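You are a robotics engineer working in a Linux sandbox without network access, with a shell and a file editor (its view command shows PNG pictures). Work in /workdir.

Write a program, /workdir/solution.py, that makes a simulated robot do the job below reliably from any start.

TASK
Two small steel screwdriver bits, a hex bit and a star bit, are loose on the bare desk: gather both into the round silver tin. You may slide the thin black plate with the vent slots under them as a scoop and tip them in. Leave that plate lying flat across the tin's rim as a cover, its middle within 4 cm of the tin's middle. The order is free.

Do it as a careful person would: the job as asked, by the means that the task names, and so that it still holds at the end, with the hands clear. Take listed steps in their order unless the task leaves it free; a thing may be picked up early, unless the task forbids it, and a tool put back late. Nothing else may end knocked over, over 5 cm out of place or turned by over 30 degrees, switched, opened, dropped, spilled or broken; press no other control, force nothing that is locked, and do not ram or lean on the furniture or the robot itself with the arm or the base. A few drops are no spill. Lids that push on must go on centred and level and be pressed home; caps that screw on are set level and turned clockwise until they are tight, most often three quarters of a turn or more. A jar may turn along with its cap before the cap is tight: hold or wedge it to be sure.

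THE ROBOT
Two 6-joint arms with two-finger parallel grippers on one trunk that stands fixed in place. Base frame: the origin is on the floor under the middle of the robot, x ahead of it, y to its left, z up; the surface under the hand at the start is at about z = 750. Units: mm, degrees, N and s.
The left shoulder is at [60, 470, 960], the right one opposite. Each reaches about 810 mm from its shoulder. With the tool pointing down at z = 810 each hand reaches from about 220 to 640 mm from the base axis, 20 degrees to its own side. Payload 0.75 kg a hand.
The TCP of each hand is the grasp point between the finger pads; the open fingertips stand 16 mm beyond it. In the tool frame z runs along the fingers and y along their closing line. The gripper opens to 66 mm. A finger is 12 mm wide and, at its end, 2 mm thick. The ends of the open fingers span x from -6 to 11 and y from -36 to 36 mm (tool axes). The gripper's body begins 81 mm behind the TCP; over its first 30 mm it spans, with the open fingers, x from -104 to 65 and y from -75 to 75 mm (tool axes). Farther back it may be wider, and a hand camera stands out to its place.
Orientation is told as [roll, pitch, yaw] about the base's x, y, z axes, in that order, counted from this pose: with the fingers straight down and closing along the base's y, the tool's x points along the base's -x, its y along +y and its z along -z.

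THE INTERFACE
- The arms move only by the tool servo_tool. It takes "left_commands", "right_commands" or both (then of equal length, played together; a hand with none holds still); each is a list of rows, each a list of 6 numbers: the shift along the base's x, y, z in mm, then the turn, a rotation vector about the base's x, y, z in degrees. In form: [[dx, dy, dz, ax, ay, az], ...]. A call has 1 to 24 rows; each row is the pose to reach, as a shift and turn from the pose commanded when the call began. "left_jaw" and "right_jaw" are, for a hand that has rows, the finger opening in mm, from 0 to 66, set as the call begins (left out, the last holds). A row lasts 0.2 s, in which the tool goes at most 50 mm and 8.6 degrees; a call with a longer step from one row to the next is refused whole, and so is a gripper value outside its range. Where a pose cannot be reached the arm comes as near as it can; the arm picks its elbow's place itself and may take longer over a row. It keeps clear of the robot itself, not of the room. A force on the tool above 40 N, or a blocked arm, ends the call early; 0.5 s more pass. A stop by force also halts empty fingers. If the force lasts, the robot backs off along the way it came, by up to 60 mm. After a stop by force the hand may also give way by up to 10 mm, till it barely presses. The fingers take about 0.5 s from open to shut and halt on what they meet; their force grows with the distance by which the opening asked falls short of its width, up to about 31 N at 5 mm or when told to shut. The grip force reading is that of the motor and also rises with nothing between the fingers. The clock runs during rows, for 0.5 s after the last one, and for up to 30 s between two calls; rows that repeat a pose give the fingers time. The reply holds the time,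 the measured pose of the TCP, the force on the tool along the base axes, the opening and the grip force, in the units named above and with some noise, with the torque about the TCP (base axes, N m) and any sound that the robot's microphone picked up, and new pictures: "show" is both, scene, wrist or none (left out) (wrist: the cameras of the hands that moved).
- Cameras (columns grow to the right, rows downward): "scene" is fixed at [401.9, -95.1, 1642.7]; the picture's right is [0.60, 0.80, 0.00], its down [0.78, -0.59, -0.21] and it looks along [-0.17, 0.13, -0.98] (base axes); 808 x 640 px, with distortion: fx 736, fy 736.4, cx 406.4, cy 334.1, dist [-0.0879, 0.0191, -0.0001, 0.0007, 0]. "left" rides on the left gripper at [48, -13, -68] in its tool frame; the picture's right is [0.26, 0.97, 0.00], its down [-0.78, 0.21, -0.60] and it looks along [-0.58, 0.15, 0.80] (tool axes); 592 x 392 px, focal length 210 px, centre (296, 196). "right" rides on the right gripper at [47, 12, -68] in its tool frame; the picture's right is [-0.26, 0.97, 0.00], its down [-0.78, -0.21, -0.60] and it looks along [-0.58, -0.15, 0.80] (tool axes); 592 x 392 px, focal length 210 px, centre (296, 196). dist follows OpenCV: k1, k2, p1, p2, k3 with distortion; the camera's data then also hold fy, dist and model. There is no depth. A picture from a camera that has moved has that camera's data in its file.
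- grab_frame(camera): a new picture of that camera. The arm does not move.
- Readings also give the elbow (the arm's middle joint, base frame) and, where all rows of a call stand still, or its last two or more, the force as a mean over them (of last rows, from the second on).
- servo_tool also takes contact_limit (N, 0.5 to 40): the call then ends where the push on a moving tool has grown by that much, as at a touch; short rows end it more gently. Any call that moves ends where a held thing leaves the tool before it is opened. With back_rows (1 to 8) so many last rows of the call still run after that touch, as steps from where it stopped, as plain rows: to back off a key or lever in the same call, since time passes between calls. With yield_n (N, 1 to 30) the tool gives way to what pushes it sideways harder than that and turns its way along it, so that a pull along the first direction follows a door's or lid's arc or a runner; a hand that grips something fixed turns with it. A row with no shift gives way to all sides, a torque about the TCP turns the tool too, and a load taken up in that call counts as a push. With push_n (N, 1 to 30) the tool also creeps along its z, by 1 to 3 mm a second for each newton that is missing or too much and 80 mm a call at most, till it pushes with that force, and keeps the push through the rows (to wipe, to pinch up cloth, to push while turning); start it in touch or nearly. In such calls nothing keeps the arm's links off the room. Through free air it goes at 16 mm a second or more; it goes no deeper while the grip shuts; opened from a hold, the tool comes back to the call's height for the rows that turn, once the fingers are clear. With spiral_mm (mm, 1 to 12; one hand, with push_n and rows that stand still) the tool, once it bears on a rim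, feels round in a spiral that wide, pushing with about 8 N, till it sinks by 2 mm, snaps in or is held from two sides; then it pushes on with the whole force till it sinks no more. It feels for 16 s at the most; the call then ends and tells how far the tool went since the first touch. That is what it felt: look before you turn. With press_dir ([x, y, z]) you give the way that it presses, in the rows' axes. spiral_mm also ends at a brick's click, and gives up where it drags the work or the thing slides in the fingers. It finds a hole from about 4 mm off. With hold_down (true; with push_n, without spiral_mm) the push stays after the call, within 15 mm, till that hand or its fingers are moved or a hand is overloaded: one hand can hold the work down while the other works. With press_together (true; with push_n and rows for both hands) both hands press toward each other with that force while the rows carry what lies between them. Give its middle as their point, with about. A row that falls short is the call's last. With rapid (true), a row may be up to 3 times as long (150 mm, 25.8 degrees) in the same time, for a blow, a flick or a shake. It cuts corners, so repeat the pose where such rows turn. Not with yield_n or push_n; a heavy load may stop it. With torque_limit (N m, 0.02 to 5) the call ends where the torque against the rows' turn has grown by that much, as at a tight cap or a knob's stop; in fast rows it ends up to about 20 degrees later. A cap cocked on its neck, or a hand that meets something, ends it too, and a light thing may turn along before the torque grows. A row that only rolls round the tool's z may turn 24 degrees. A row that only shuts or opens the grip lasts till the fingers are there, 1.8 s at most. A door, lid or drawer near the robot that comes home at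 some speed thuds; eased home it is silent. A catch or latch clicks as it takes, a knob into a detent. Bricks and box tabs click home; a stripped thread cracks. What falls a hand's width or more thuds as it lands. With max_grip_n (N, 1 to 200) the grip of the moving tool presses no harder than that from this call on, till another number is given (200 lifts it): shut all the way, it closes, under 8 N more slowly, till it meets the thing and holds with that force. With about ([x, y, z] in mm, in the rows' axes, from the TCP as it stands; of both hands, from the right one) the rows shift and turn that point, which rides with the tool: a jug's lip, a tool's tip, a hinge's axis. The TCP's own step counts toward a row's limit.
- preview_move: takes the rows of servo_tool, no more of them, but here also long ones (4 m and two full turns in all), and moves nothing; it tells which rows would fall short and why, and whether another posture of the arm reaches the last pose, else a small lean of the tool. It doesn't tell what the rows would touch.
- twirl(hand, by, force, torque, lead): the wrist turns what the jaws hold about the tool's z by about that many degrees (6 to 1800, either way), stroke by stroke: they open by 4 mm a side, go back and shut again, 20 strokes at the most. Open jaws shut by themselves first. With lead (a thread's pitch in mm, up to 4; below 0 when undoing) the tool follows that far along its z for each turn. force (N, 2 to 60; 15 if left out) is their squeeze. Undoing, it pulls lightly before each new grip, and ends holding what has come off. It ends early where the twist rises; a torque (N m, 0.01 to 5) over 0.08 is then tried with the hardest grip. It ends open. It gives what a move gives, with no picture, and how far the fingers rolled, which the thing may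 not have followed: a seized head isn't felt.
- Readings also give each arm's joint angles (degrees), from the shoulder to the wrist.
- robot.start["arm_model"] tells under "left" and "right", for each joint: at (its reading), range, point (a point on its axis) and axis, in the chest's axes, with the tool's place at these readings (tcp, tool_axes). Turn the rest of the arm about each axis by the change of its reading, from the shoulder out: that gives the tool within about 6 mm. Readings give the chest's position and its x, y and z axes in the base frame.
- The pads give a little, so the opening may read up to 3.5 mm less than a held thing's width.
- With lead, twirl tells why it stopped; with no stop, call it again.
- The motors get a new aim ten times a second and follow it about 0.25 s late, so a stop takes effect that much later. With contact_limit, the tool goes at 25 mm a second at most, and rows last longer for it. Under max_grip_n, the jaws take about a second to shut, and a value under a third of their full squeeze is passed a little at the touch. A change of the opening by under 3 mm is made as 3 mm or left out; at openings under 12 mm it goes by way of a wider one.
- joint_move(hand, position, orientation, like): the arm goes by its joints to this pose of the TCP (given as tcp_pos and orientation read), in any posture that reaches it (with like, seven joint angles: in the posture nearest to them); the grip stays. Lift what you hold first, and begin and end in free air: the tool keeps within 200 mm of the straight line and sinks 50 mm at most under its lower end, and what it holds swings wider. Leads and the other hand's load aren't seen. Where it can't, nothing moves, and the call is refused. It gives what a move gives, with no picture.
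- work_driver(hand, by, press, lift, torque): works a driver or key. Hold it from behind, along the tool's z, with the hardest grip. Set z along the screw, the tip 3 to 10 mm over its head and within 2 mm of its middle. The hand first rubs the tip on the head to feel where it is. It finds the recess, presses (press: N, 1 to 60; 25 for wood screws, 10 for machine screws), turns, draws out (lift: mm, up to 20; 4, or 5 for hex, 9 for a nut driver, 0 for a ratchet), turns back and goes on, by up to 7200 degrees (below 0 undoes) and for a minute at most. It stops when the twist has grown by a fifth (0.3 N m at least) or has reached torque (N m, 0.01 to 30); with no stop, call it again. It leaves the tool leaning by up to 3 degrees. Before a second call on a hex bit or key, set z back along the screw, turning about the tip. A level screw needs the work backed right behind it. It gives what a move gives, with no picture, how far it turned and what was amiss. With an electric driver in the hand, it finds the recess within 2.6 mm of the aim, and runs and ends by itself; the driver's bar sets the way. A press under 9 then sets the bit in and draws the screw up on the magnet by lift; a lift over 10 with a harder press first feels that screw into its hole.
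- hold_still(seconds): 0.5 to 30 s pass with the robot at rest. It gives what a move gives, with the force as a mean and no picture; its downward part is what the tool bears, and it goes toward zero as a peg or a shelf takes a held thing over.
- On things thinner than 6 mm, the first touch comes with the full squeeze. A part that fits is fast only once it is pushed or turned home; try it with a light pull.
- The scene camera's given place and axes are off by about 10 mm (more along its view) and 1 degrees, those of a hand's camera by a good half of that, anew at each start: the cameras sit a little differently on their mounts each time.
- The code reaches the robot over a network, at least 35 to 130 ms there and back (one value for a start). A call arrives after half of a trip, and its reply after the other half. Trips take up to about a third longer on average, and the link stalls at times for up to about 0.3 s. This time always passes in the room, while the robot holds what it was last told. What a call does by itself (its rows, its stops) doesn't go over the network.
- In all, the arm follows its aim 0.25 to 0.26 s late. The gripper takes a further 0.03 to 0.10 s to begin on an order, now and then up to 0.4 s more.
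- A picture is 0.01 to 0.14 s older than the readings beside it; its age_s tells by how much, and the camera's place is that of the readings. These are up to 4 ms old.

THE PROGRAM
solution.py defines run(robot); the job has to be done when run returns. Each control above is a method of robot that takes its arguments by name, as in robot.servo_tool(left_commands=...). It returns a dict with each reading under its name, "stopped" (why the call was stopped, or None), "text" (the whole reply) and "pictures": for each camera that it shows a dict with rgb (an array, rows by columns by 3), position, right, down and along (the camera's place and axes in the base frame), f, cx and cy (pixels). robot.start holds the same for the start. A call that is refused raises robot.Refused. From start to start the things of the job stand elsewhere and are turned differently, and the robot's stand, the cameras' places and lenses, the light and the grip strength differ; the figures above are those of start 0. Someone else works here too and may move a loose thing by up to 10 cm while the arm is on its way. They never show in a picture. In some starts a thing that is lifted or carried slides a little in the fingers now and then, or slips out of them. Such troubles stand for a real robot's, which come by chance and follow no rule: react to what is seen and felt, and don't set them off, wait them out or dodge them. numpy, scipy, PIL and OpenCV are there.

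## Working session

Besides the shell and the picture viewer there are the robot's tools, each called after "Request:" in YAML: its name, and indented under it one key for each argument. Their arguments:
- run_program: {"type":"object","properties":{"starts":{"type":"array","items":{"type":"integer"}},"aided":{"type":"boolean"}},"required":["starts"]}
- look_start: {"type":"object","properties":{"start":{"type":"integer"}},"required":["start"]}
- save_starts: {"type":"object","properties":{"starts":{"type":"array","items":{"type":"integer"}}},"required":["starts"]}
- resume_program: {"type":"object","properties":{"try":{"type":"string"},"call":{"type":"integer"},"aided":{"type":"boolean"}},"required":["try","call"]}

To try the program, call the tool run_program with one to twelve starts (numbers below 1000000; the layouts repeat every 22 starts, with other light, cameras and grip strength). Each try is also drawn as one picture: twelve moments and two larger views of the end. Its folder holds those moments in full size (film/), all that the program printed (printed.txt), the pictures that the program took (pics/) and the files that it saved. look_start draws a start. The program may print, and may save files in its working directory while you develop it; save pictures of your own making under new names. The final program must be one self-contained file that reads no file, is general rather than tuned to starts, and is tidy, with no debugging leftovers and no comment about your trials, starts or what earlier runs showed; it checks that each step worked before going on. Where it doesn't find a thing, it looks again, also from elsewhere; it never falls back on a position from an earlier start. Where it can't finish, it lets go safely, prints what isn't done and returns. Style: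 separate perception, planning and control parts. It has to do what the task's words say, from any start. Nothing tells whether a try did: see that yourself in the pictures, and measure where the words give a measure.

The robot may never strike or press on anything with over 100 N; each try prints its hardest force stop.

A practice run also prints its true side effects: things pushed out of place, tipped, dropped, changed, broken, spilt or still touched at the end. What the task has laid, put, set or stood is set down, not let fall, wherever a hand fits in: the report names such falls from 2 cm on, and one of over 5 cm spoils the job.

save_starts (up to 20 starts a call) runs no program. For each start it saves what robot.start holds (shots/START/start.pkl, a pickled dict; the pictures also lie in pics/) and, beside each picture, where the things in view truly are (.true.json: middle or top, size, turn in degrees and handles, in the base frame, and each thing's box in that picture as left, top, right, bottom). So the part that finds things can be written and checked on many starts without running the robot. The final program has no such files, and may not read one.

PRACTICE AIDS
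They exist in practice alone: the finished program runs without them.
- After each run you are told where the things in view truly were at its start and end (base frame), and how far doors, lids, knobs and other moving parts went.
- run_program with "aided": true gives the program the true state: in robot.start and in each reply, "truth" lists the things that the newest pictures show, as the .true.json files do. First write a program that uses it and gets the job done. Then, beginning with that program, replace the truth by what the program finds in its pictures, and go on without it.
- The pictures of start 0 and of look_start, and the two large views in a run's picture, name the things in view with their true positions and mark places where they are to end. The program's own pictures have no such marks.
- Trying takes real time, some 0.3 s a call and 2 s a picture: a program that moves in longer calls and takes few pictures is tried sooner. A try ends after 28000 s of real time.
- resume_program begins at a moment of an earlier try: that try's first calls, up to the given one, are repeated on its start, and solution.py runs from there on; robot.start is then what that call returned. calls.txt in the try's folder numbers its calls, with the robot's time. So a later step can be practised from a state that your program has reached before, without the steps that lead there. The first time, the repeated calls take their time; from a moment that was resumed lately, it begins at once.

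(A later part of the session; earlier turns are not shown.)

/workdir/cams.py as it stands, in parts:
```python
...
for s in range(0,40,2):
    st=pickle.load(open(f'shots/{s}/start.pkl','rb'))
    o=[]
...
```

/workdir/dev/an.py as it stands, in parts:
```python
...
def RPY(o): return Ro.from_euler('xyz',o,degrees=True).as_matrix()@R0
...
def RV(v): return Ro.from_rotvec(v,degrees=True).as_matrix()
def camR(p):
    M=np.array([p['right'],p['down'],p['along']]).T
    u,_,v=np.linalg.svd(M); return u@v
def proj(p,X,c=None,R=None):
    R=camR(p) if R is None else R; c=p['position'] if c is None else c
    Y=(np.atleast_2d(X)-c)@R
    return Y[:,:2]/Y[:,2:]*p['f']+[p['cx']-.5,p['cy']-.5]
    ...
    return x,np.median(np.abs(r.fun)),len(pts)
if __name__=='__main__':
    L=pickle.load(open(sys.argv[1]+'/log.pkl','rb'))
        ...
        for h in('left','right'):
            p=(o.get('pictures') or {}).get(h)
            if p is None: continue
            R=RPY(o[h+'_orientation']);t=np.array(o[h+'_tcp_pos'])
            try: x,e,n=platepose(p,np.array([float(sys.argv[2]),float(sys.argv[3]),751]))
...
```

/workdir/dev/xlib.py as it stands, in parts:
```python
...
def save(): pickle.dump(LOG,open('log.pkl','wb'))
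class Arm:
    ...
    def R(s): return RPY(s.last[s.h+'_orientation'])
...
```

```bash
cd /workdir; python3 -c "
import cv2,numpy as np
r=[]
for f in ['runs/003_start0/pics/012_left','runs/003_start0/pics/015_left','runs/004_start0/pics/021_left','shots/2/pics/000_left','shots/3/pics/000_left','shots/1/pics/000_right']:
    im=cv2.imread(f+'.png')[120:215,185:410]
    im=(255*(im/255.)**0.55).astype(np.uint8)
    r.append(cv2.resize(im,None,fx=4,fy=4,interpolation=cv2.INTER_CUBIC))
cv2.imwrite('/tmp/m.png',np.vstack([np.hstack(r[i:i+2]) for i in (0,2,4)]))
"
```

```text
(no output)
```

View /tmp/m.png

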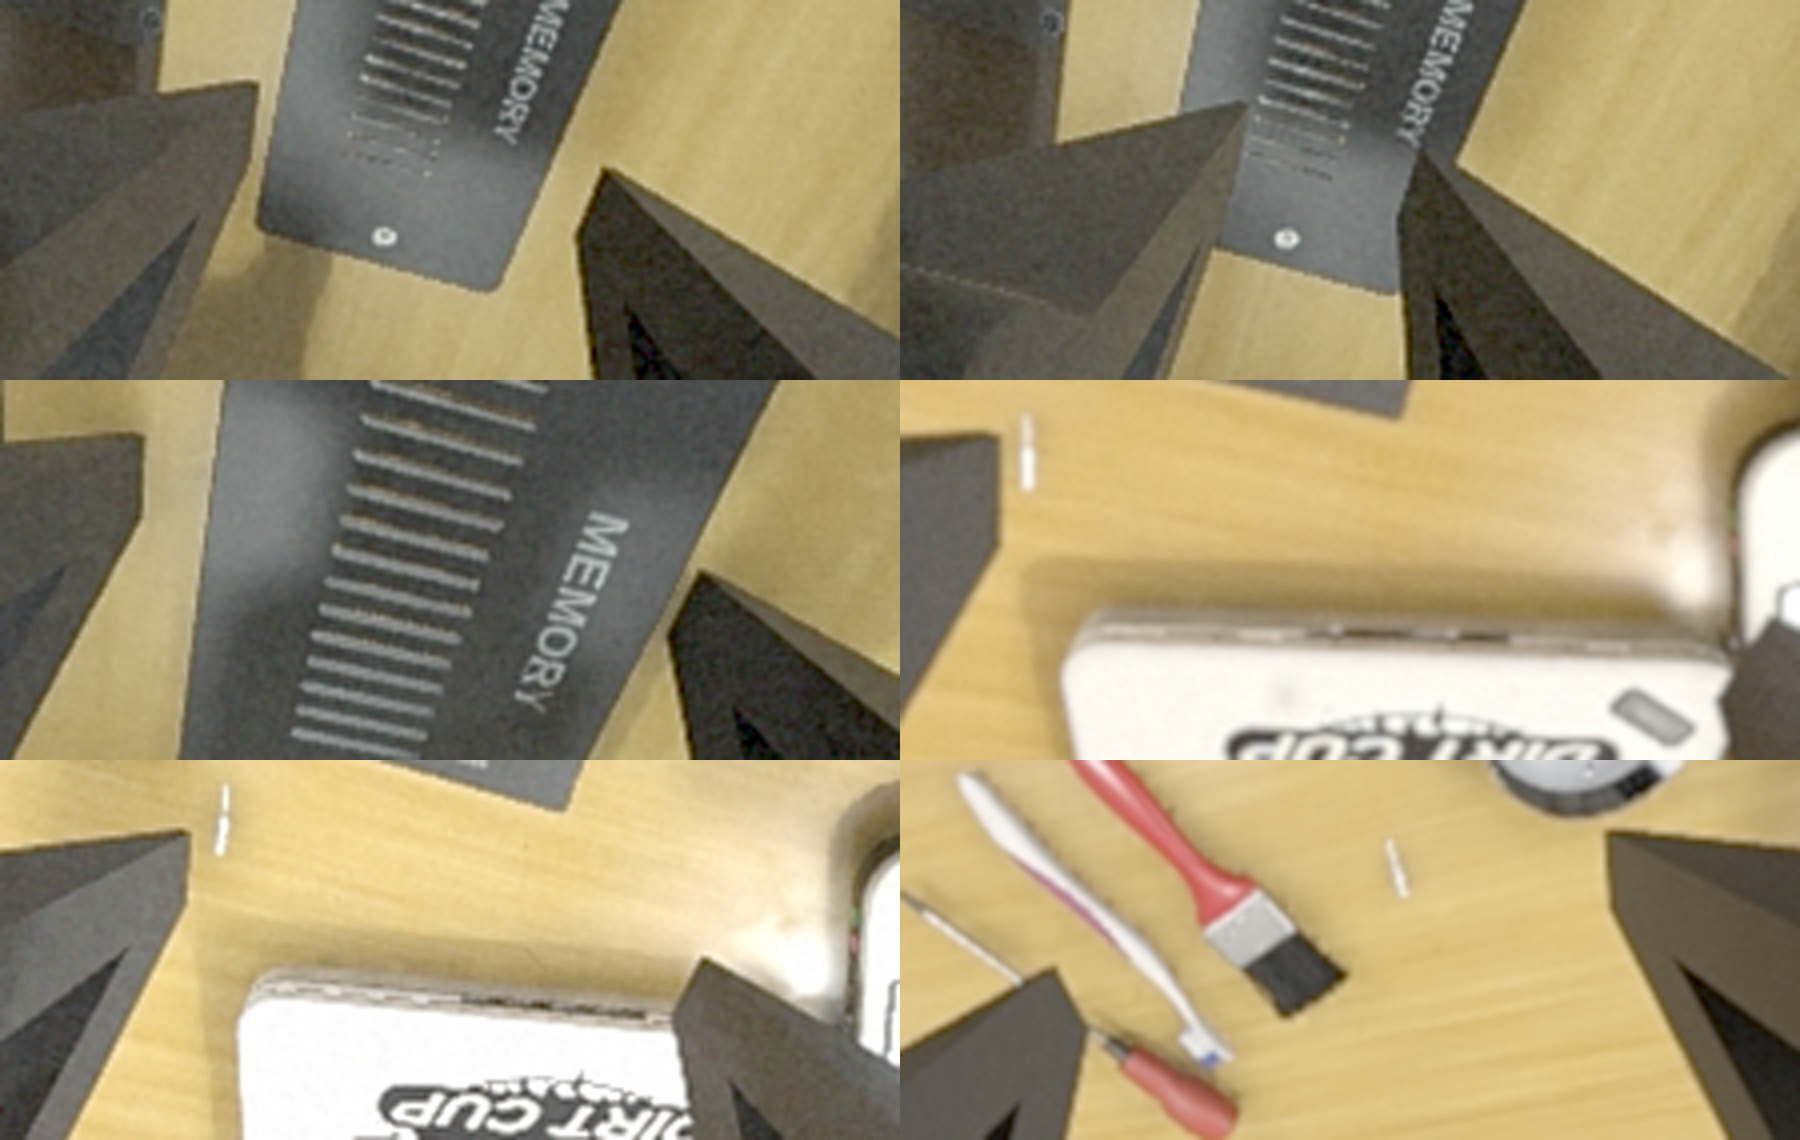

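```bash
cd /workdir; cat > dev/fing.py <<'E'
import sys; sys.path.insert(0,'dev')
from an import *
F=210.4;C=np.array([295.5,195.5])
def nominal(h):
    sg=-1 if h=='left' else 1
    Rs=[];ps=[]
    for s in range(40):
        st=pickle.load(open(f'shots/{s}/start.pkl','rb'));R=RPY(st[h+'_orientation']);p=st['pictures'][h]
        Rs.append(R.T@camR(p));ps.append(R.T@(p['position']-st[h+'_tcp_pos']))
    return np.mean(ps,0),Ro.from_matrix(Rs).mean().as_matrix()
NOM={h:nominal(h) for h in('left','right')}
def pj(X,c,R):
    Y=(X-c)@R; return Y[...,:2]/Y[...,2:]*F+C
def segs(M,w):
    out=[]
    for s in(-1,1):
        S=M.copy();S[...,1]=(S[...,1]+w/2)*s;out.append(S)
    return np.concatenate(out)
NP=[20,8,30]*2
def samples(M,w,c,R):
    S=segs(M,w);uv=[];nn=[];idx=[]
    for i,(a,b) in enumerate(S):
        t=np.linspace(*([.2,.8] if i%3==1 else [.06,1]),NP[i])[:,None]
        u=pj(a+(b-a)*t,c,R);d=u[-1]-u[0];d/=np.linalg.norm(d)
        n=np.array([d[1],-d[0]])*(1 if i<3 else -1)*(-1 if i%3==0 else 1)
        uv.append(u);nn.append(np.tile(n,(len(u),1)));idx+= [i]*len(u)
    return np.vstack(uv),np.vstack(nn),np.array(idx)
def edges(G,uv,n,reach):
    k=np.arange(-reach-3,reach+3.01,.5)
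    P=uv[:,None]+n[:,None]*k[:,None]
    g=map_coordinates(G,[P[...,1],P[...,0]],order=1,mode='nearest')
    d=g[:,4:]-g[:,:-4]; j=np.argmax(d[:,4:-4],1)+6
    win=np.take_along_axis(g,j[:,None]+np.arange(-6,7),1)
    a=win[:,:2].mean(1);b=win[:,-2:].mean(1)
    off=k[j]+(np.clip((b[:,None]-win)/np.maximum(b-a,1)[:,None],-.2,1.2).sum(1)-6.5)*.5
    return uv+n*off[:,None],(b-a>25)&(a<90)
def lineres(M,w,c,R,pts,idx):
    S=pj(segs(M,w),c,R);d=S[:,1]-S[:,0];d/=np.linalg.norm(d,axis=1)[:,None]
    sg=np.array([-1,1,1,1,-1,-1])
    n=np.c_[d[:,1],-d[:,0]]*sg[:,None]
    return ((pts-S[idx,0])*n[idx]).sum(1)
def fitmount(M,rgb,h,w,x=None):
    G=rgb.astype(np.float32).mean(2);c0,Rn=NOM[h]
    if x is None:
        g=np.arange(-16,16.1,2);D=np.stack(np.meshgrid(g,g,g),-1).reshape(-1,3)
        S=segs(M,w);X=np.vstack([a+(b-a)*np.linspace(*([.2,.8] if i%3==1 else [.06,1]),NP[i])[:,None] for i,(a,b) in enumerate(S)])
        _,n,idx=samples(M,w,c0,Rn)
        U=pj(X[None]-D[:,None],c0,Rn)
        f=lambda U:map_coordinates(G,[U[...,1],U[...,0]],order=1,mode='nearest')
        a=f(U-4*n);b=f(U+4*n)
        sc=(np.clip(b-a,-20,40)-np.clip(a-90,0,30))@np.where(idx%3==1,2.5,1)
        x=np.r_[D[np.argmax(sc)],0,0,0,0]
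    for reach in(8,4,2):
        uv,n,idx=samples(M,w,c0+x[:3],RV(x[3:6])@Rn)
        pts,ok=edges(G,uv,n,reach)
        r=least_squares(lambda x:np.r_[lineres(M,w,c0+x[:3],RV(x[3:6])@Rn,pts[ok],idx[ok])-x[6],x[:3]/60,x[3:6]/4,x[6]/1.5],x,loss='cauchy',f_scale=reach/6)
        x=r.x
    return x,pts[ok],idx[ok],r.fun[:-7]
if __name__=='__main__':
    c0,Rn=NOM['left']; print(NOM)
    def tri(ua,ub,w,c):
        r=least_squares(lambda X:np.r_[pj(X*[1,-1,1]-[0,w/2,0],c,Rn)-ua,pj(X+[0,w/2,0],c,Rn)-ub],[0,0,10.]);return r.x
    # start 0 left by hand
    def res(v):
        c=c0+v[:3];M=np.array([[[6,1,16],[v[3],v[4],-14]],[[6,0,16],[v[7],0,16]],[[v[7],0,16],[v[5],0,v[6]]]])
        pts=np.array([[220,134],[100,141],[220,134],[220,155],[220,155],[105,365],[360,168],[440,213],[360,168],[352,184],[352,184],[392,360]])
        return np.r_[lineres(M,66,c,Rn,pts,np.repeat(range(6),2)),v[:3]/30,(v[6]+40)/5,(v[7]+6)/2]
    v=least_squares(res,[0,0,0,10,15,-25,-40,-6]).x;print(v,res(v))
    M=np.array([[[6,1,16],[v[3],v[4],-10]],[[6,0,16],[v[7],0,16]],[[v[7],0,16],[v[5],0,v[6]]]])
    M[0,1]=M[0,0]+(np.array([v[3],v[4],-14])-M[0,0])*.8
    data=[]
    for s in range(40):
        st=pickle.load(open(f'shots/{s}/start.pkl','rb'))
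        for h in('left','right'): data.append((s,h,66,st['pictures'][h]['rgb']))
    L=pickle.load(open('runs/003_start0/log.pkl','rb'))
    for i in(3,8,10,12,20): data.append((0,'left',L[i]['left_gripper_width'],L[i]['pictures']['left']['rgb']))
    for rnd in range(3):
        fits=[fitmount(M,rgb,h,w) for s,h,w,rgb in data]
        e=np.array([np.median(np.abs(f[3])) for f in fits]);n=np.array([len(f[3]) for f in fits]);print('res',np.percentile(e,[10,50,90,100]),np.percentile(n,[0,10,50,90]))
        good=[i for i in range(len(data)) if e[i]<1.5*np.median(e)+.1 and n[i]>50]
        keys=sorted({data[i][:2] for i in good})
        X0=np.array([[fits[i][0] for i in good if data[i][:2]==k][0] for k in keys])
        def unpack(v):
            Mm=M.copy();Mm[0,0,:2]=v[0:2];Mm[0,1,:2]=v[2:4];Mm[1,0,1:]=v[4:6];Mm[1,1,1:]=v[6:8];Mm[2,0,:2]=v[8:10];Mm[2,1,:2]=v[10:12];return Mm,v[12:].reshape(-1,7)
        v0=np.r_[M[0,0,:2],M[0,1,:2],M[1,0,1:],M[1,1,1:],M[2,0,:2],M[2,1,:2],X0.ravel()]
        def res(v):
            Mm,X=unpack(v);o=[]
            for i in good:
                s,h,w,_=data[i];x=X[keys.index((s,h))]
                o.append(lineres(Mm,w,NOM[h][0]+x[:3],RV(x[3:6])@NOM[h][1],fits[i][1],fits[i][2])-x[6])
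            return np.r_[np.concatenate(o),(X/[20,20,20,2,2,2,1]).ravel()]
        from scipy.sparse import lil_matrix
        N=len(res(v0));Sp=lil_matrix((N,len(v0)));r0=0
        for i in good:
            k=keys.index(data[i][:2]);m=len(fits[i][1]);Sp[r0:r0+m,:12]=1;Sp[r0:r0+m,12+7*k:19+7*k]=1;r0+=m
        for j in range(len(v0)-12):Sp[r0+j,12+j]=1
        v=least_squares(res,v0,jac_sparsity=Sp,loss='soft_l1',f_scale=.3,x_scale='jac',max_nfev=60).x
        M,X=unpack(v);print(M.reshape(3,6));print('mean',X.mean(0),'sd',X.std(0),len(keys))
    np.save('dev/finger.npy',M)
    for (s,h,w,rgb) in data[:8]+data[-5:]:
        x,p,i,r=fitmount(M,rgb,h,w);print(s,h,w,x,len(r),np.median(np.abs(r)).round(2),np.bincount(i,minlength=6))
E
time python3 dev/fing.py
```

```text
{'left': (array([ 47.44, -12.54, -68.5 ]), array([[ 0.26, -0.78, -0.58],
       [ 0.97,  0.21,  0.15],
       [ 0.  , -0.6 ,  0.8 ]])), 'right': (array([ 47.6 ,  12.54, -67.68]), array([[-0.26, -0.78, -0.58],
       [ 0.97, -0.21, -0.15],
       [-0.  , -0.6 ,  0.8 ]]))}
[ -0.84   2.83  -4.82  10.91  19.14 -11.3  -40.    -4.09] [-0.34 -0.01  0.08  1.15  1.04 -1.06  0.14  0.   -0.21 -0.32 -1.29  0.98 -0.03  0.09 -0.16 -0.    0.95]
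res [0.11 0.15 0.2  0.33] [  6.   84.2  99.  109.6]
[[  8.17   2.35  16.    13.04  12.64  -8.  ]
 [  6.    -0.06  15.29  -4.09  -0.24  14.98]
 [ -0.88  -0.15  16.   -21.25   5.45 -40.  ]]
mean [-0.53  0.75  0.35 -0.03  0.01 -0.   -0.04] sd [4.79 3.45 6.57 0.43 0.37 0.34 0.29] 78
res [0.07 0.09 0.14 0.27] [ 56.   87.8  99.  109. ]
[[  8.19   2.32  16.    13.05  12.69  -8.  ]
 [  6.    -0.08  15.71  -4.09  -0.13  14.41]
 [ -0.92  -0.13  16.   -21.46   5.55 -40.  ]]
mean [-0.86  0.67  0.82 -0.03  0.   -0.07 -0.03] sd [5.1  3.58 7.01 0.43 0.36 0.72 0.2 ] 79
res [0.08 0.1  0.15 0.22] [ 57.   87.8  99.  109. ]
[[  8.21   2.23  16.    13.06  12.6   -8.  ]
 [  6.    -0.08  15.78  -4.09  -0.14  14.3 ]
 [ -0.92  -0.14  16.   -21.37   5.5  -40.  ]]
mean [-0.84  0.73  0.78 -0.02  0.   -0.03 -0.03] sd [5.07 3.47 6.91 0.36 0.37 0.48 0.2 ] 80
0 left 66 [ 0.5   2.2  -3.63 -0.41  0.01  0.06  0.14] 93 0.16 [20  8 21 20  8 16]
0 right 66 [ 1.27  3.58 -5.23  0.3   0.39 -0.36  0.11] 98 0.11 [20  8 29 14  8 19]
1 left 66 [ 1.87  0.7  -4.67  0.06  0.17 -0.33 -0.34] 102 0.12 [20  8 21 20  8 25]
1 right 66 [ 1.73  1.94 -6.7   0.11  0.17 -0.01 -0.14] 108 0.06 [20  8 30 20  8 22]
2 left 66 [-8.87 -8.01 23.27 -2.35 -0.4  -5.81  0.36] 59 0.06 [20  8 21  0  2  8]
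2 right 66 [-6.7   4.23  7.04  0.22  0.12 -0.02 -0.17] 95 0.11 [20  8 19 17  8 23]
3 left 66 [  5.64  -0.65 -12.96   0.09  -0.18   0.27  -0.06] 102 0.16 [20  8 24 18  8 24]
3 right 66 [ 0.79  4.82  0.04 -0.67  0.27  0.15 -0.11] 100 0.08 [20  8 24 20  8 20]
0 left 66.0 [ 11.74  12.1  -15.75   3.46   0.18   8.81   1.71] 66 0.13 [ 0  8  3 17  8 30]
0 left 66.0 [-1.91 -0.73 -8.53 -0.35  1.56 -1.89 -0.02] 80 0.1 [ 0  8 14 20  8 30]
0 left 40.0 [ 0.18  1.92 -4.88 -0.51  0.38 -0.05 -0.16] 85 0.08 [10  8  9 20  8 30]
0 left 19.9 [ 0.52  2.07 -4.74 -0.52  0.15  0.05 -0.28] 94 0.12 [20  1 18 18  8 29]
0 left 65.7 [ 0.38  2.12 -4.28 -0.49  0.16  0.1  -0.03] 87 0.08 [ 1  8 20 20  8 30]
real	0m35.508s
user	0m53.759s
sys	0m1.326s
```

```bash
mkdir -p /workdir/src; cd /workdir; cat > src/a_head.py <<'E'
"""Gather two screwdriver bits into the tin and lay the vented plate on its rim.

The bits are pinched off the desk one by one and set down inside the tin. The plate is pinched
by its long edges, with both fingertips levelled on the desk by the hand camera.

The arms' readings are some millimetres and degrees off, so all fine work is done in the frame
of the working arm's own readings: its camera is located from the outline of its fingers, and
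things are measured with that camera just before they are touched.

Units: mm, degrees, N.
"""
from dataclasses import dataclass
from itertools import product

import cv2
import numpy as np
from scipy.ndimage import map_coordinates
from scipy.optimize import least_squares
from scipy.spatial.transform import Rotation

# ======================================================================================
# The things and the robot
# ======================================================================================

DESK_Z = 750.0
WORK_AREA = (np.array([220.0, -380.0]), np.array([680.0, 420.0]))
BIT_COUNT = 2
BIT_LENGTH, BIT_WIDTH = 28.0, 4.0
PLATE_LENGTH, PLATE_WIDTH, PLATE_THICKNESS = 100.0, 54.0, 1.5
TIN_RADIUS, TIN_HEIGHT = 43.0, 27.0

UP = np.array([0.0, 0.0, 1.0])
TOOL_DOWN = np.diag([-1.0, 1.0, -1.0])
JAW_OPEN = 66.0
# Outline of a finger in tool axes, y counted outward from its gripping face:
# the outer edge on the camera's side, the end, and the edge away from the camera.
FINGER_EDGES = np.array([[[8.2, 2.23, 16.0], [13.06, 12.6, -8.0]],
                         [[8.2, -0.07, 16.1], [-1.5, -0.13, 14.68]],
                         [[-1.4, -0.01, 14.68], [-21.37, 5.5, -40.0]]])
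TIP_CORNERS = np.array([[8.2, 0.0, 16.1], [-1.5, 0.0, 14.7]])


# ======================================================================================
# Geometry
# ======================================================================================

def turn(vector):
    """Rotation matrix of a rotation vector."""
    return Rotation.from_rotvec(np.asarray(vector, float), degrees=True).as_matrix()


def turn_vector(matrix):
    return Rotation.from_matrix(matrix).as_rotvec(degrees=True)


def unit(vector):
    return vector / np.linalg.norm(vector, axis=-1, keepdims=True)


def heading(vector):
    return float(np.degrees(np.arctan2(vector[1], vector[0])))


def angle_between(a, b):
    return float(np.degrees(np.arccos(np.clip(unit(a) @ unit(b), -1.0, 1.0))))


def flat_distance(a, b):
    return float(np.linalg.norm(a[:2] - b[:2]))


def tool_axes(yaw, pitch=0.0, roll=0.0):
    """Axes of a tool that faces along yaw; a negative pitch swings the fingertips forward."""
    return turn([0, 0, yaw]) @ turn([0, pitch, 0]) @ turn([roll, 0, 0]) @ TOOL_DOWN


@dataclass
class Pose:
    """A place and three axes (the columns of a matrix)."""
    at: np.ndarray
    axes: np.ndarray

    def __matmul__(self, other):
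        return Pose(self.to_outer(other.at), self.axes @ other.axes)

    def inverse(self):
        return Pose(-self.at @ self.axes, self.axes.T)

    def to_outer(self, points):
        return self.at + np.asarray(points) @ self.axes.T

    def to_inner(self, points):
        return (np.asarray(points) - self.at) @ self.axes

    def moved(self, shift, rotation=(0, 0, 0)):
        return Pose(self.at + shift, turn(rotation) @ self.axes)

    def step_to(self, other):
        """Shift and rotation vector that lead to the other pose."""
        return np.r_[other.at - self.at, turn_vector(other.axes @ self.axes.T)]


def lying(x, y, z, yaw=0.0):
    return Pose(np.array([x, y, z], float), turn([0, 0, yaw]))


def on_both_fingers(points, opening):
    """Points given for one finger, placed on both (tool axes)."""
    outward = np.asarray(points, float) + [0.0, opening / 2, 0.0]
    return np.concatenate([outward * [1, -1, 1], outward])


E
cat > src/b_per.py <<'E'
# ======================================================================================
# Perception
# ======================================================================================

def camera_pose(picture):
    axes = np.array([picture["right"], picture["down"], picture["along"]], float).T
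    return Pose(np.array(picture["position"], float), Rotation.from_matrix(axes).as_matrix())


class View:
    """A picture with its camera; for a hand camera also with what the fingers hide."""

    def __init__(self, picture, pose=None):
        self.rgb = np.asarray(picture["rgb"], np.float32)
        self.pose = pose or camera_pose(picture)
        self.focal = np.array([picture["f"], picture.get("fy", picture["f"])])
        self.centre = np.array([picture["cx"], picture["cy"]]) - 0.5
        self.distortion = np.asarray(picture.get("dist", np.zeros(5)), float)
        self.open = np.zeros(self.rgb.shape[:2], np.uint8)
        self.open[2:-2, 2:-2] = 1

    def project(self, points):
        local = self.pose.to_inner(points)
        depth = np.maximum(local[..., 2], 1.0)
        x, y = np.clip(local[..., 0] / depth, -9, 9), np.clip(local[..., 1] / depth, -9, 9)
        if self.distortion.any():
            k1, k2, p1, p2, k3 = self.distortion
            r2 = np.minimum(x * x + y * y, 1.0)
            gain = 1 + r2 * (k1 + r2 * (k2 + r2 * k3))
            x, y = (x * gain + 2 * p1 * x * y + p2 * (r2 + 2 * x * x),
                    y * gain + 2 * p2 * x * y + p1 * (r2 + 2 * y * y))
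        return np.stack([x, y], -1) * self.focal + self.centre

    def hide(self, outline, margin=3):
        """Mark the convex hull of some points as hidden."""
        hull = cv2.convexHull(np.round(self.project(outline)).astype(np.int32))
        cv2.fillConvexPoly(self.open, hull, 0)
        cv2.polylines(self.open, [hull], True, 0, 2 * margin)

    def hide_fingers(self, tool, opening):
        body = np.r_[FINGER_EDGES.reshape(-1, 3), [[22, 45, -22], [10, 80, -40], [-45, 8, -62]]]
        for finger in np.split(on_both_fingers(body, opening), 2):
            self.hide(tool.to_outer(finger))

    def shows(self, pixels):
        return sample(self.open, pixels, order=0, mode="constant") > 0


def sample(image, pixels, order=1, mode="nearest"):
    return map_coordinates(image, [pixels[..., 1], pixels[..., 0]], order=order, mode=mode)


def warmth(rgb):
    """High on wood, even in glare or shade; low on the plate, even where it shines."""
    return rgb[..., 0] - 0.5 * rgb[..., 2]


def yellowness(rgb):
    return (rgb[..., 0] - rgb[..., 2]) / (rgb.sum(-1) + 40.0)


def ramp(value, low, high):
    return np.clip((value - low) / (high - low), 0.0, 1.0)


def find_steps(image, pixels, normals, reach):
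    """The strongest rise along each normal: its place and the levels before and after it."""
    offsets = np.arange(-reach - 3, reach + 3.01, 0.5)
    profile = sample(image, pixels[:, None] + normals[:, None] * offsets[:, None])
    peak = np.argmax((profile[:, 4:] - profile[:, :-4])[:, 4:-4], axis=1) + 6
    window = np.take_along_axis(profile, peak[:, None] + np.arange(-6, 7), axis=1)
    low, high = window[:, :2].mean(1), window[:, -2:].mean(1)
    share = np.clip((high[:, None] - window) / np.maximum(high - low, 1e-3)[:, None], -0.2, 1.2)
    place = offsets[peak] + 0.5 * (share.sum(1) - 6.5)
    return pixels + normals * place[:, None], low, high


@dataclass
class Outline:
    """Points on a thing's edges, with the direction along the edge and the one out of it."""
    points: np.ndarray
    along: np.ndarray
    outward: np.ndarray

    def in_view(self, view, pose):
        """The points' pixels and the outward normals of the edges in the picture."""
        pixels, ahead, out = (view.project(pose.to_outer(self.points + step))
                              for step in (0.0, 0.5 * self.along, 0.5 * self.outward))
        normals = unit((ahead - pixels)[:, ::-1] * [1, -1] + 1e-9)
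        return pixels, normals * np.sign(((out - pixels) * normals).sum(1))[:, None]


@dataclass
class Fit:
    pose: Pose
    seen: np.ndarray      # outline points that the picture could show
    matched: np.ndarray   # outline points that lie on an edge in the picture

    @property
    def share(self):
        return self.matched.sum() / max(self.seen.sum(), 1)


def fit_outline(view, image, outline, start, is_edge, reaches, spread, slack=1.0):
    """Move a pose till its outline lies on the edges in the image.

    reaches: how far (pixels) each round looks; spread: how far the pose may stray (6 values);
    slack: the distance (pixels) within which an edge counts as matched.
    """
    change = np.zeros(7)
    spread = np.r_[spread, 1.0]

    def place(change):
        return outline.in_view(view, start.moved(change[:3], change[3:6]))

    for reach in reaches:
        pixels, normals = place(change)
        edges, low, high = find_steps(image, pixels, normals, reach)
        seen = view.shows(pixels)
        good = seen & view.shows(edges) & is_edge(low, high)
        if good.sum() < 12:
            return None

        def misfit(change):
            pixels, normals = place(change)
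            return ((edges - pixels) * normals).sum(1)[good] - change[6]

        scale = max(reach / 5, 0.35 * slack)
        change = least_squares(lambda c: np.r_[misfit(c), scale * c / spread], change,
                               loss="cauchy", f_scale=scale, max_nfev=30).x
    matched = good.copy()
    matched[good] = np.abs(misfit(change)) < slack
    return Fit(start.moved(change[:3], change[3:6]), seen, matched)


# ---- The hand camera's place on the gripper ------------------------------------------

def finger_outline(opening):
    """Outline of both fingers, and the number of the edge that each point lies on."""
    spans = [(0.06, 1.0, 20), (0.2, 0.8, 10), (0.06, 0.9, 24)] * 2
    outwards = [[1, 0, 0], [0, 0, 1], [-1, 0, 0]] * 2
    points, along, outward, edge = [], [], [], []
    for number, (a, b) in enumerate(on_both_fingers(FINGER_EDGES, opening)):
        for share in np.linspace(*spans[number]):
            points.append(a + share * (b - a))
            along.append(unit(b - a))
            outward.append(outwards[number] if number % 3 == 0 else [0, 1 if number < 3 else -1, 0])
            edge.append(number)
    return Outline(np.array(points), np.array(along), np.array(outward, float)), np.array(edge)


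def locate_camera(picture, nominal, opening):
    """The camera's pose in tool axes from the fingers' outline; None if that is unclear."""
    view = View(picture, nominal)
    grey = view.rgb.mean(2)
    outline, edge = finger_outline(opening)
    _, normals = outline.in_view(view, lying(0, 0, 0))
    shifts = np.array(list(product(np.arange(-18, 19, 2.0), np.arange(-14, 15, 2.0),
                                   np.arange(-24, 25, 2.0))))
    pixels = view.project(outline.points + shifts[:, None])
    inside, outside = sample(grey, pixels - 4 * normals), sample(grey, pixels + 4 * normals)
    score = (np.clip(outside - inside, -20, 40) - np.clip(inside - 90, 0, 30)) @ (1.0 + (edge % 3 == 1))
    fit = fit_outline(view, grey, outline, lying(*shifts[np.argmax(score)]),
                      lambda low, high: (high - low > 22) & (low < 100), (8, 4, 2),
                      [20, 20, 20, 1, 1, 1], slack=0.6)
    if fit is None or np.bincount(edge[fit.matched], minlength=6).min() < 6 or fit.share < 0.65:
        return None
    return fit.pose.inverse() @ nominal


# ---- Top views, in which things have their true size ---------------------------------

class TopView:
    """A picture redrawn on a level plane; rows run along y and columns along x."""

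    def __init__(self, view, z, step, near=None, radius=None):
        low, high = WORK_AREA if near is None else (near[:2] - radius, near[:2] + radius)
        self.origin, self.step, self.z = low, step, z
        x, y = np.meshgrid(np.arange(low[0], high[0], step), np.arange(low[1], high[1], step))
        points = np.stack([x, y, np.full_like(x, z)], -1)
        pixels = view.project(points).astype(np.float32)
        rays = points - view.pose.at
        steep = -rays[..., 2] > 0.38 * np.linalg.norm(rays, axis=-1)
        self.rgb = cv2.remap(view.rgb, pixels, None, cv2.INTER_LINEAR)
        self.seen = (view.shows(pixels) & steep).astype(np.float32)

    def point(self, row, column):
        return np.r_[self.origin + self.step * np.array([column, row]), self.z]

    def cells(self, points):
        return (np.asarray(points)[..., :2] - self.origin) / self.step

    def kernel_grid(self, radius, yaw=0.0):
        """Coordinates along and across a direction, for the cells of a filter kernel."""
        count = int(np.ceil(radius / self.step))
        x, y = np.meshgrid(*[np.arange(-count, count + 1) * self.step] * 2)
        c, s = np.cos(np.radians(yaw)), np.sin(np.radians(yaw))
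        return c * x + s * y, c * y - s * x

    def average(self, image, kernel, unseen=None):
        """Mean of an image under a kernel; hidden cells count as the value unseen."""
        kernel = kernel.astype(np.float32) / kernel.sum()
        filled = np.where(self.seen > 0, image - unseen, 0).astype(np.float32)
        return cv2.filter2D(filled, -1, kernel, borderType=cv2.BORDER_CONSTANT) + unseen

    def peaks(self, score, least, apart, count):
        """Rows and columns of the best separate maxima of a score."""
        score, found = score.copy(), []
        while len(found) < count and score.max() > least:
            row, column = np.unravel_index(np.argmax(score), score.shape)
            found.append((row, column))
            cv2.circle(score, (int(column), int(row)), int(apart / self.step), float(least), -1)
        return found

    def wood(self):
        """How much each cell looks like bare desk, 0 to 1."""
        rgb = cv2.GaussianBlur(self.rgb, (0, 0), 0.7)
        red, green = rgb[..., 0], rgb[..., 1]
        glare = ramp(red, 170, 230)
        return (ramp(yellowness(rgb) + 0.07 * glare, 0.09, 0.16) * ramp(red, 45, 75)
                * ramp(green / (red + 1), 0.55, 0.64))


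@dataclass
class Sighting:
    pose: Pose
    score: float


# ---- The bits ------------------------------------------------------------------------

def find_bits(view, desk_z=DESK_Z, near=None, radius=None):
    """Short steel-coloured bars with bare desk all round them, the clearest first."""
    top = TopView(view, desk_z + BIT_WIDTH / 2, 1.0, near, radius)
    red, blue = top.rgb[..., 0], top.rgb[..., 2]
    wood = top.wood() * top.seen
    tint = cv2.medianBlur(np.clip(200 * blue / (red + 1), 0, 255).astype(np.uint8), 15) / 200.0
    shade = cv2.medianBlur(np.clip(red, 30, 255).astype(np.uint8), 15).astype(np.float32)
    steel = np.clip((blue - tint * np.minimum(red, 1.1 * shade)) / shade, -0.1, 0.4)
    best, best_yaw = np.zeros(wood.shape, np.float32), np.zeros(wood.shape)
    for yaw in np.arange(0, 180, 7.5):
        along, across = top.kernel_grid(24, yaw)
        core = ramp(np.abs(across), 2.0, 1.0)
        halves = [top.average(steel, core * (np.abs(along - middle) < 6.5), 0.0) for middle in (-7, 7)]
        ends = [top.average(steel, core * (np.abs(along - middle) < 3), 0.05) for middle in (-20, 20)]
        sides = [top.average(wood, (np.abs(across - middle) < 1.6) & (np.abs(along) < 18), 0.6)
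                 for middle in (-6, 6)]
        score = ((np.minimum(*halves) + 0.25 * np.maximum(*halves) - 1.5 * np.maximum(*ends).clip(0))
                 * ramp(np.minimum(*sides), 0.3, 0.8))
        best_yaw[score > best] = yaw
        best = np.maximum(best, score).astype(np.float32)
    found = []
    for row, column in top.peaks(best, 0.05, 12, 6):
        pose = centre_on_bar(top, steel, lying(*top.point(row, column), best_yaw[row, column]))
        if pose is not None:
            found.append(Sighting(pose, float(best[row, column])))
    return found


def centre_on_bar(top, steel, guess):
    """Middle and direction of a bar, with x toward its thick end; None if no bit has its size."""
    along, across = np.meshgrid(np.arange(-22, 22.1, 0.5), np.arange(-4.5, 4.6, 0.5))
    for _ in range(3):
        patch = sample(steel * top.seen, top.cells(guess.to_outer(np.stack([along, across, 0 * along], -1))))
        weight = np.clip(patch - 0.25 * patch.max(), 0, None)
        girth = weight.sum(0)
        solid = np.flatnonzero(girth > 0.12 * girth.max())
        if len(solid) < 20:
            return None
        first, last = along[0, solid[0]], along[0, solid[-1]]
        slope, offset = np.polyfit(along.ravel(), across.ravel(), 1, w=np.sqrt(weight.ravel()))
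        middle = (first + last) / 2
        guess = guess @ lying(middle, offset + slope * middle, 0, np.degrees(np.arctan(slope)))
    if not 0.72 < (last - first) / BIT_LENGTH < 1.3:
        return None
    thick_ahead = (weight * (along - middle)).sum() > 0
    return guess if thick_ahead else guess @ lying(0, 0, 0, 180)


# ---- The tin -------------------------------------------------------------------------

def rim_outline():
    angles = np.radians(np.arange(0, 360, 4))
    outward = np.stack([np.cos(angles), np.sin(angles), 0 * angles], -1)
    return Outline(TIN_RADIUS * outward, np.cross(UP, outward), outward)


def find_tin(view, desk_z=DESK_Z, near=None, radius=None):
    """A pale grey disc with a sharp rim and mostly desk round it; the pose is that of the rim."""
    top = TopView(view, desk_z + TIN_HEIGHT, 2.0, near, radius)
    x, y = top.kernel_grid(TIN_RADIUS + 12)
    ring = np.hypot(x, y) - TIN_RADIUS
    grey = top.rgb.mean(2)
    colourless = ramp(np.abs(yellowness(top.rgb)), 0.16, 0.08)
    rough = np.abs(np.log(grey + 20) - cv2.GaussianBlur(np.log(grey + 20), (0, 0), 2.0))
    sharp = ramp(cv2.dilate(rough, np.ones((3, 3))), 0.04, 0.2)
    score = (ramp(top.average(colourless, ring < -5, 0.85), 0.6, 1.0)
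             * ramp(top.average(top.wood(), np.abs(ring - 7) < 4, 0.55), 0.2, 1.0)
             * ramp(top.average(grey, ring < -12, 70.0), 45, 85)
             * ramp(top.average(sharp, np.abs(ring + 1) < 2, 0.5), 0.3, 1.0))
    found = [Sighting(lying(*top.point(row, column)), float(score[row, column]))
             for row, column in top.peaks(score, 0.1, 40, 1)]
    return found[0] if found else None


def fit_rim(view, guess):
    """The rim's middle in three dimensions, from a close view."""
    scale = view.focal[0] / np.linalg.norm(guess.at - view.pose.at)
    fit = fit_outline(view, cv2.GaussianBlur(yellowness(view.rgb), (0, 0), 0.7), rim_outline(), guess,
                      lambda low, high: (high - low > 0.06) & (low < 0.16),
                      (round(8 * scale) + 2, round(4 * scale) + 2, 3), [20, 20, 10, 1.5, 1.5, 0.01], slack=2.0)
    return fit if fit and fit.matched.sum() >= 22 and fit.share > 0.4 else None


# ---- The plate -----------------------------------------------------------------------

def plate_outline():
    """Outline of the plate's top face (x along it), and the side that each point lies on."""
    half = np.array([PLATE_LENGTH, PLATE_WIDTH, 0.0]) / 2
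    points, along, outward, side = [], [], [], []
    for number, out in enumerate(np.array([[0, 1, 0], [0, -1, 0], [1, 0, 0], [-1, 0, 0]], float)):
        direction = np.cross(UP, out)
        span = np.abs(direction) @ half - 5
        for offset in np.arange(-span, span + 0.1, 2.0):
            points.append(out * half + offset * direction)
            along.append(direction)
            outward.append(out)
            side.append(number)
    return Outline(np.array(points), np.array(along), np.array(outward)), np.array(side)


def find_plate(view, z=DESK_Z, near=None, radius=None):
    """A dark rectangle of the plate's size with desk along its sides."""
    top = TopView(view, z + PLATE_THICKNESS, 2.0, near, radius)
    wood = top.wood()
    dark = ramp(warmth(top.rgb), 115, 75) * ramp(yellowness(top.rgb), 0.22, 0.12)
    a, b = PLATE_LENGTH / 2, PLATE_WIDTH / 2
    best, best_yaw = np.zeros(wood.shape), np.zeros(wood.shape)
    for yaw in range(0, 180, 6):
        along, across = top.kernel_grid(a + 16, yaw)
        inside = top.average(dark, (np.abs(along) < a - 2) & (np.abs(across) < b - 2), 0.6)
        bands = [(np.abs(along) < a) & (np.abs(across - s * (b + 6)) < 4) for s in (-1, 1)]
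        bands += [(np.abs(across) < b) & (np.abs(along - s * (a + 6)) < 4) for s in (-1, 1)]
        sides = np.sort([top.average(wood, band, 0.55) for band in bands], axis=0)
        score = ramp(inside, 0.5, 1.0) * (0.3 * sides[0] + 0.7 * sides[1]) * sides[2]
        best_yaw[score > best] = yaw
        best = np.maximum(best, score)
    found = [Sighting(lying(*top.point(row, column), best_yaw[row, column]), float(best[row, column]))
             for row, column in top.peaks(best.astype(np.float32), 0.15, 40, 1)]
    return found[0] if found else None


def fit_plate(view, guess, error=8.0):
    """The full pose of the plate's top face from a close view; error: how far off the guess may be."""
    outline, side = plate_outline()
    facing = ((guess.to_inner(view.pose.at) - outline.points) * outline.outward).sum(1) > 0
    outline.points[facing, 2] -= PLATE_THICKNESS
    scale = view.focal[0] / np.linalg.norm(guess.at - view.pose.at)
    fit = fit_outline(view, warmth(view.rgb), outline, guess,
                      lambda low, high: (high - low > 12) & (low < 125),
                      (round(error * scale) + 2, round(error * scale / 2) + 2, 3, 2), [30, 30, 30, 15, 15, 15])
    if fit is None:
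        return None
    sides = np.bincount(side[fit.matched], minlength=4)
    return fit if (sides >= 7).sum() >= 3 and fit.share > 0.55 else None


E
cat > dev/t1.py <<'E'
import sys,pickle,json,time,glob
exec(open('src/a_head.py').read()+open('src/b_per.py').read())
np.set_printoptions(precision=1,suppress=True,linewidth=200)
def truth(s):
    T={}
    for c in ['scene','left','right']:
        for t in json.load(open(f'shots/{s}/pics/000_{c}.true.json'))['things']: T.setdefault(t['name'],t)
    return T
def toolpose(o,h): return Pose(np.array(o[h+'_tcp_pos']),Rotation.from_euler('xyz',o[h+'_orientation'],degrees=True).as_matrix()@TOOL_DOWN)
if __name__=='__main__':
  for s in range(int(sys.argv[1]),int(sys.argv[2])):
    st=pickle.load(open(f'shots/{s}/start.pkl','rb'));T=truth(s)
    for c in sys.argv[3].split(','):
        p=st['pictures'][c];v=View(p);m=''
        if c!='scene':
            tool=toolpose(st,c);nom=tool.inverse()@camera_pose(p);mt=locate_camera(p,nom,66)
            m='nomount' if mt is None else ''
            v=View(p,tool@(mt or nom));v.hide_fingers(tool,66)
        t0=time.time();B=find_bits(v);t1=time.time();tin=find_tin(v);pl=find_plate(v);t2=time.time()
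        d=lambda x,n:flat_distance(x.pose.at,np.array(T[n]['centre']))
        bs=' '.join((f"{'H' if d(b,'hex bit')<d(b,'star bit') else 'S'}{b.score:.2f}/{heading(b.pose.axes[:,0]):.0f}" if min(d(b,'hex bit'),d(b,'star bit'))<40 else f"[X{b.score:.2f} {b.pose.at[0]:.0f},{b.pose.at[1]:.0f}]") for b in B)
        print(s,c[0],'tin',tin and f"{tin.score:.2f} {d(tin,'screw tin'):.0f}",'pl',pl and f"{pl.score:.2f} {d(pl,'memory cover'):.0f}",bs,m)
  print(t1-t0,t2-t1)
E
python3 dev/t1.py 0 40 scene
```

```text
0 s tin 0.98 23 pl 1.00 25 S0.40/0 H0.39/2 S0.14/0 [X0.10 312,323] H0.10/2 
1 s tin 0.55 17 pl 0.46 14 S0.42/1 [X0.25 498,-284] 
2 s tin 0.90 19 pl 1.00 18 S0.43/0 H0.41/1 [X0.26 374,-212] 
3 s tin 0.88 16 pl 0.99 10 S0.44/1 H0.41/1 [X0.30 360,-280] 
4 s tin 0.92 11 pl 1.00 10 S0.43/-1 H0.36/1 
5 s tin 0.67 8 pl 1.00 6 H0.45/-1 S0.44/-0 S0.15/-0 
6 s tin 0.90 8 pl 1.00 8 S0.44/1 H0.43/-0 [X0.28 652,-160] [X0.22 426,-314] [X0.14 652,-160] 
7 s tin 0.56 9 pl 0.49 164 S0.38/1 H0.14/6 S0.14/1 
8 s tin 0.76 1 pl 1.00 4 S0.42/1 H0.42/0 [X0.31 488,-266] [X0.31 349,-263] [X0.30 637,-210] 
9 s tin 0.53 24 pl 0.94 24 S0.45/-0 H0.42/0 
10 s tin 0.68 19 pl 1.00 19 S0.45/0 H0.44/0 [X0.27 360,-272] 
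11 s tin 1.00 16 pl 1.00 16 S0.42/-0 H0.32/2 
12 s tin 0.65 16 pl 1.00 15 S0.41/0 H0.38/1 S0.13/0 H0.09/1 [X0.09 357,-296] 
13 s tin 0.48 16 pl 1.00 20 S0.41/1 [X0.34 610,-204] H0.27/2 
14 s tin 0.75 8 pl 1.00 9 S0.41/-0 H0.40/1 S0.13/-0 H0.10/1 H0.08/1 
15 s tin 0.91 9 pl 1.00 9 S0.41/1 S0.10/1 H0.10/2 
16 s tin 0.78 8 pl 1.00 6 S0.46/-1 H0.44/-0 
17 s tin 0.95 1 pl 1.00 4 H0.42/0 S0.42/1 H0.12/0 
18 s tin 0.83 18 pl 0.99 20 S0.39/-1 H0.34/0 S0.13/-1 H0.10/0 
19 s tin 0.91 21 pl 0.97 22 S0.38/1 H0.35/1 [X0.32 610,-201] [X0.14 610,-201] S0.12/1 [X0.12 610,-201] 
20 s tin 0.95 12 pl 1.00 13 H0.47/0 S0.45/1 
21 s tin 1.00 10 pl 1.00 8 S0.43/0 H0.40/0 
22 s tin 0.37 14 pl 0.98 14 [X0.35 617,-206] S0.34/1 
23 s tin 0.96 19 pl 1.00 22 S0.39/1 H0.26/1 
24 s tin 0.59 17 pl 0.63 16 S0.44/-0 H0.40/0 [X0.16 499,-224] 
25 s tin 0.66 13 pl 1.00 18 S0.42/1 H0.26/2 
26 s tin 0.97 15 pl 1.00 13 S0.43/1 H0.29/1 S0.10/1 
27 s tin 0.98 8 pl 0.97 10 S0.43/2 H0.41/1 [X0.38 636,-210] [X0.14 636,-210] [X0.13 339,-276] 
28 s tin 0.95 8 pl 0.92 8 S0.43/1 H0.39/1 [X0.37 489,-216] 
29 s tin 0.69 3 pl 1.00 6 S0.47/2 H0.44/1 [X0.29 641,-207] 
30 s tin 0.78 9 pl 0.61 16 S0.40/1 
31 s tin 0.35 9 pl 0.98 11 S0.40/-1 
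32 s tin 0.96 12 pl 0.58 13 S0.43/1 H0.34/1 
33 s tin 0.90 9 pl 0.55 16 S0.40/-0 
34 s tin 0.96 14 pl 1.00 17 S0.44/0 H0.35/2 
35 s tin 0.66 19 pl 1.00 19 H0.46/1 S0.41/1 [X0.32 361,-280] 
36 s tin 0.78 17 pl 0.87 14 S0.42/-1 H0.39/0 
37 s tin 0.93 22 pl 1.00 18 S0.44/-0 H0.43/1 
38 s tin 0.80 11 pl 0.53 10 H0.44/1 S0.43/0 H0.13/1 
39 s tin 0.84 11 pl 0.98 12 S0.35/1 H0.33/2 S0.14/1 H0.07/2 S0.07/1 
2.510387420654297 0.7827296257019043
```

```bash
cd /workdir; cat > dev/t2.py <<'E'
import sys; sys.path.insert(0,'dev')
from t1 import *
cases=[(1,498,-284),(2,374,-212),(3,360,-280),(6,426,-314),(8,488,-266),(8,637,-210),(13,610,-204),(24,499,-224),(27,339,-276),(0,312,323),(1,440,-130),(22,440,-130),(30,446,-140),(31,446,-90),(33,446,-140),(15,446,-140),(7,446,-140),(13,430,-135)]
ims=[]
for s,x,y in cases:
    st=pickle.load(open(f'shots/{s}/start.pkl','rb'));t=TopView(View(st['pictures']['scene']),752,.4,np.array([x,y]),50)
    im=t.rgb[...,::-1].astype(np.uint8).copy();cv2.putText(im,str(s),(5,18),0,.6,(0,255,255),1);ims.append(im)
cv2.imwrite('/tmp/m.png',np.vstack([np.hstack(ims[i:i+6]) for i in range(0,18,6)]))
E
python3 dev/t2.py
```

```text
(no output)
```

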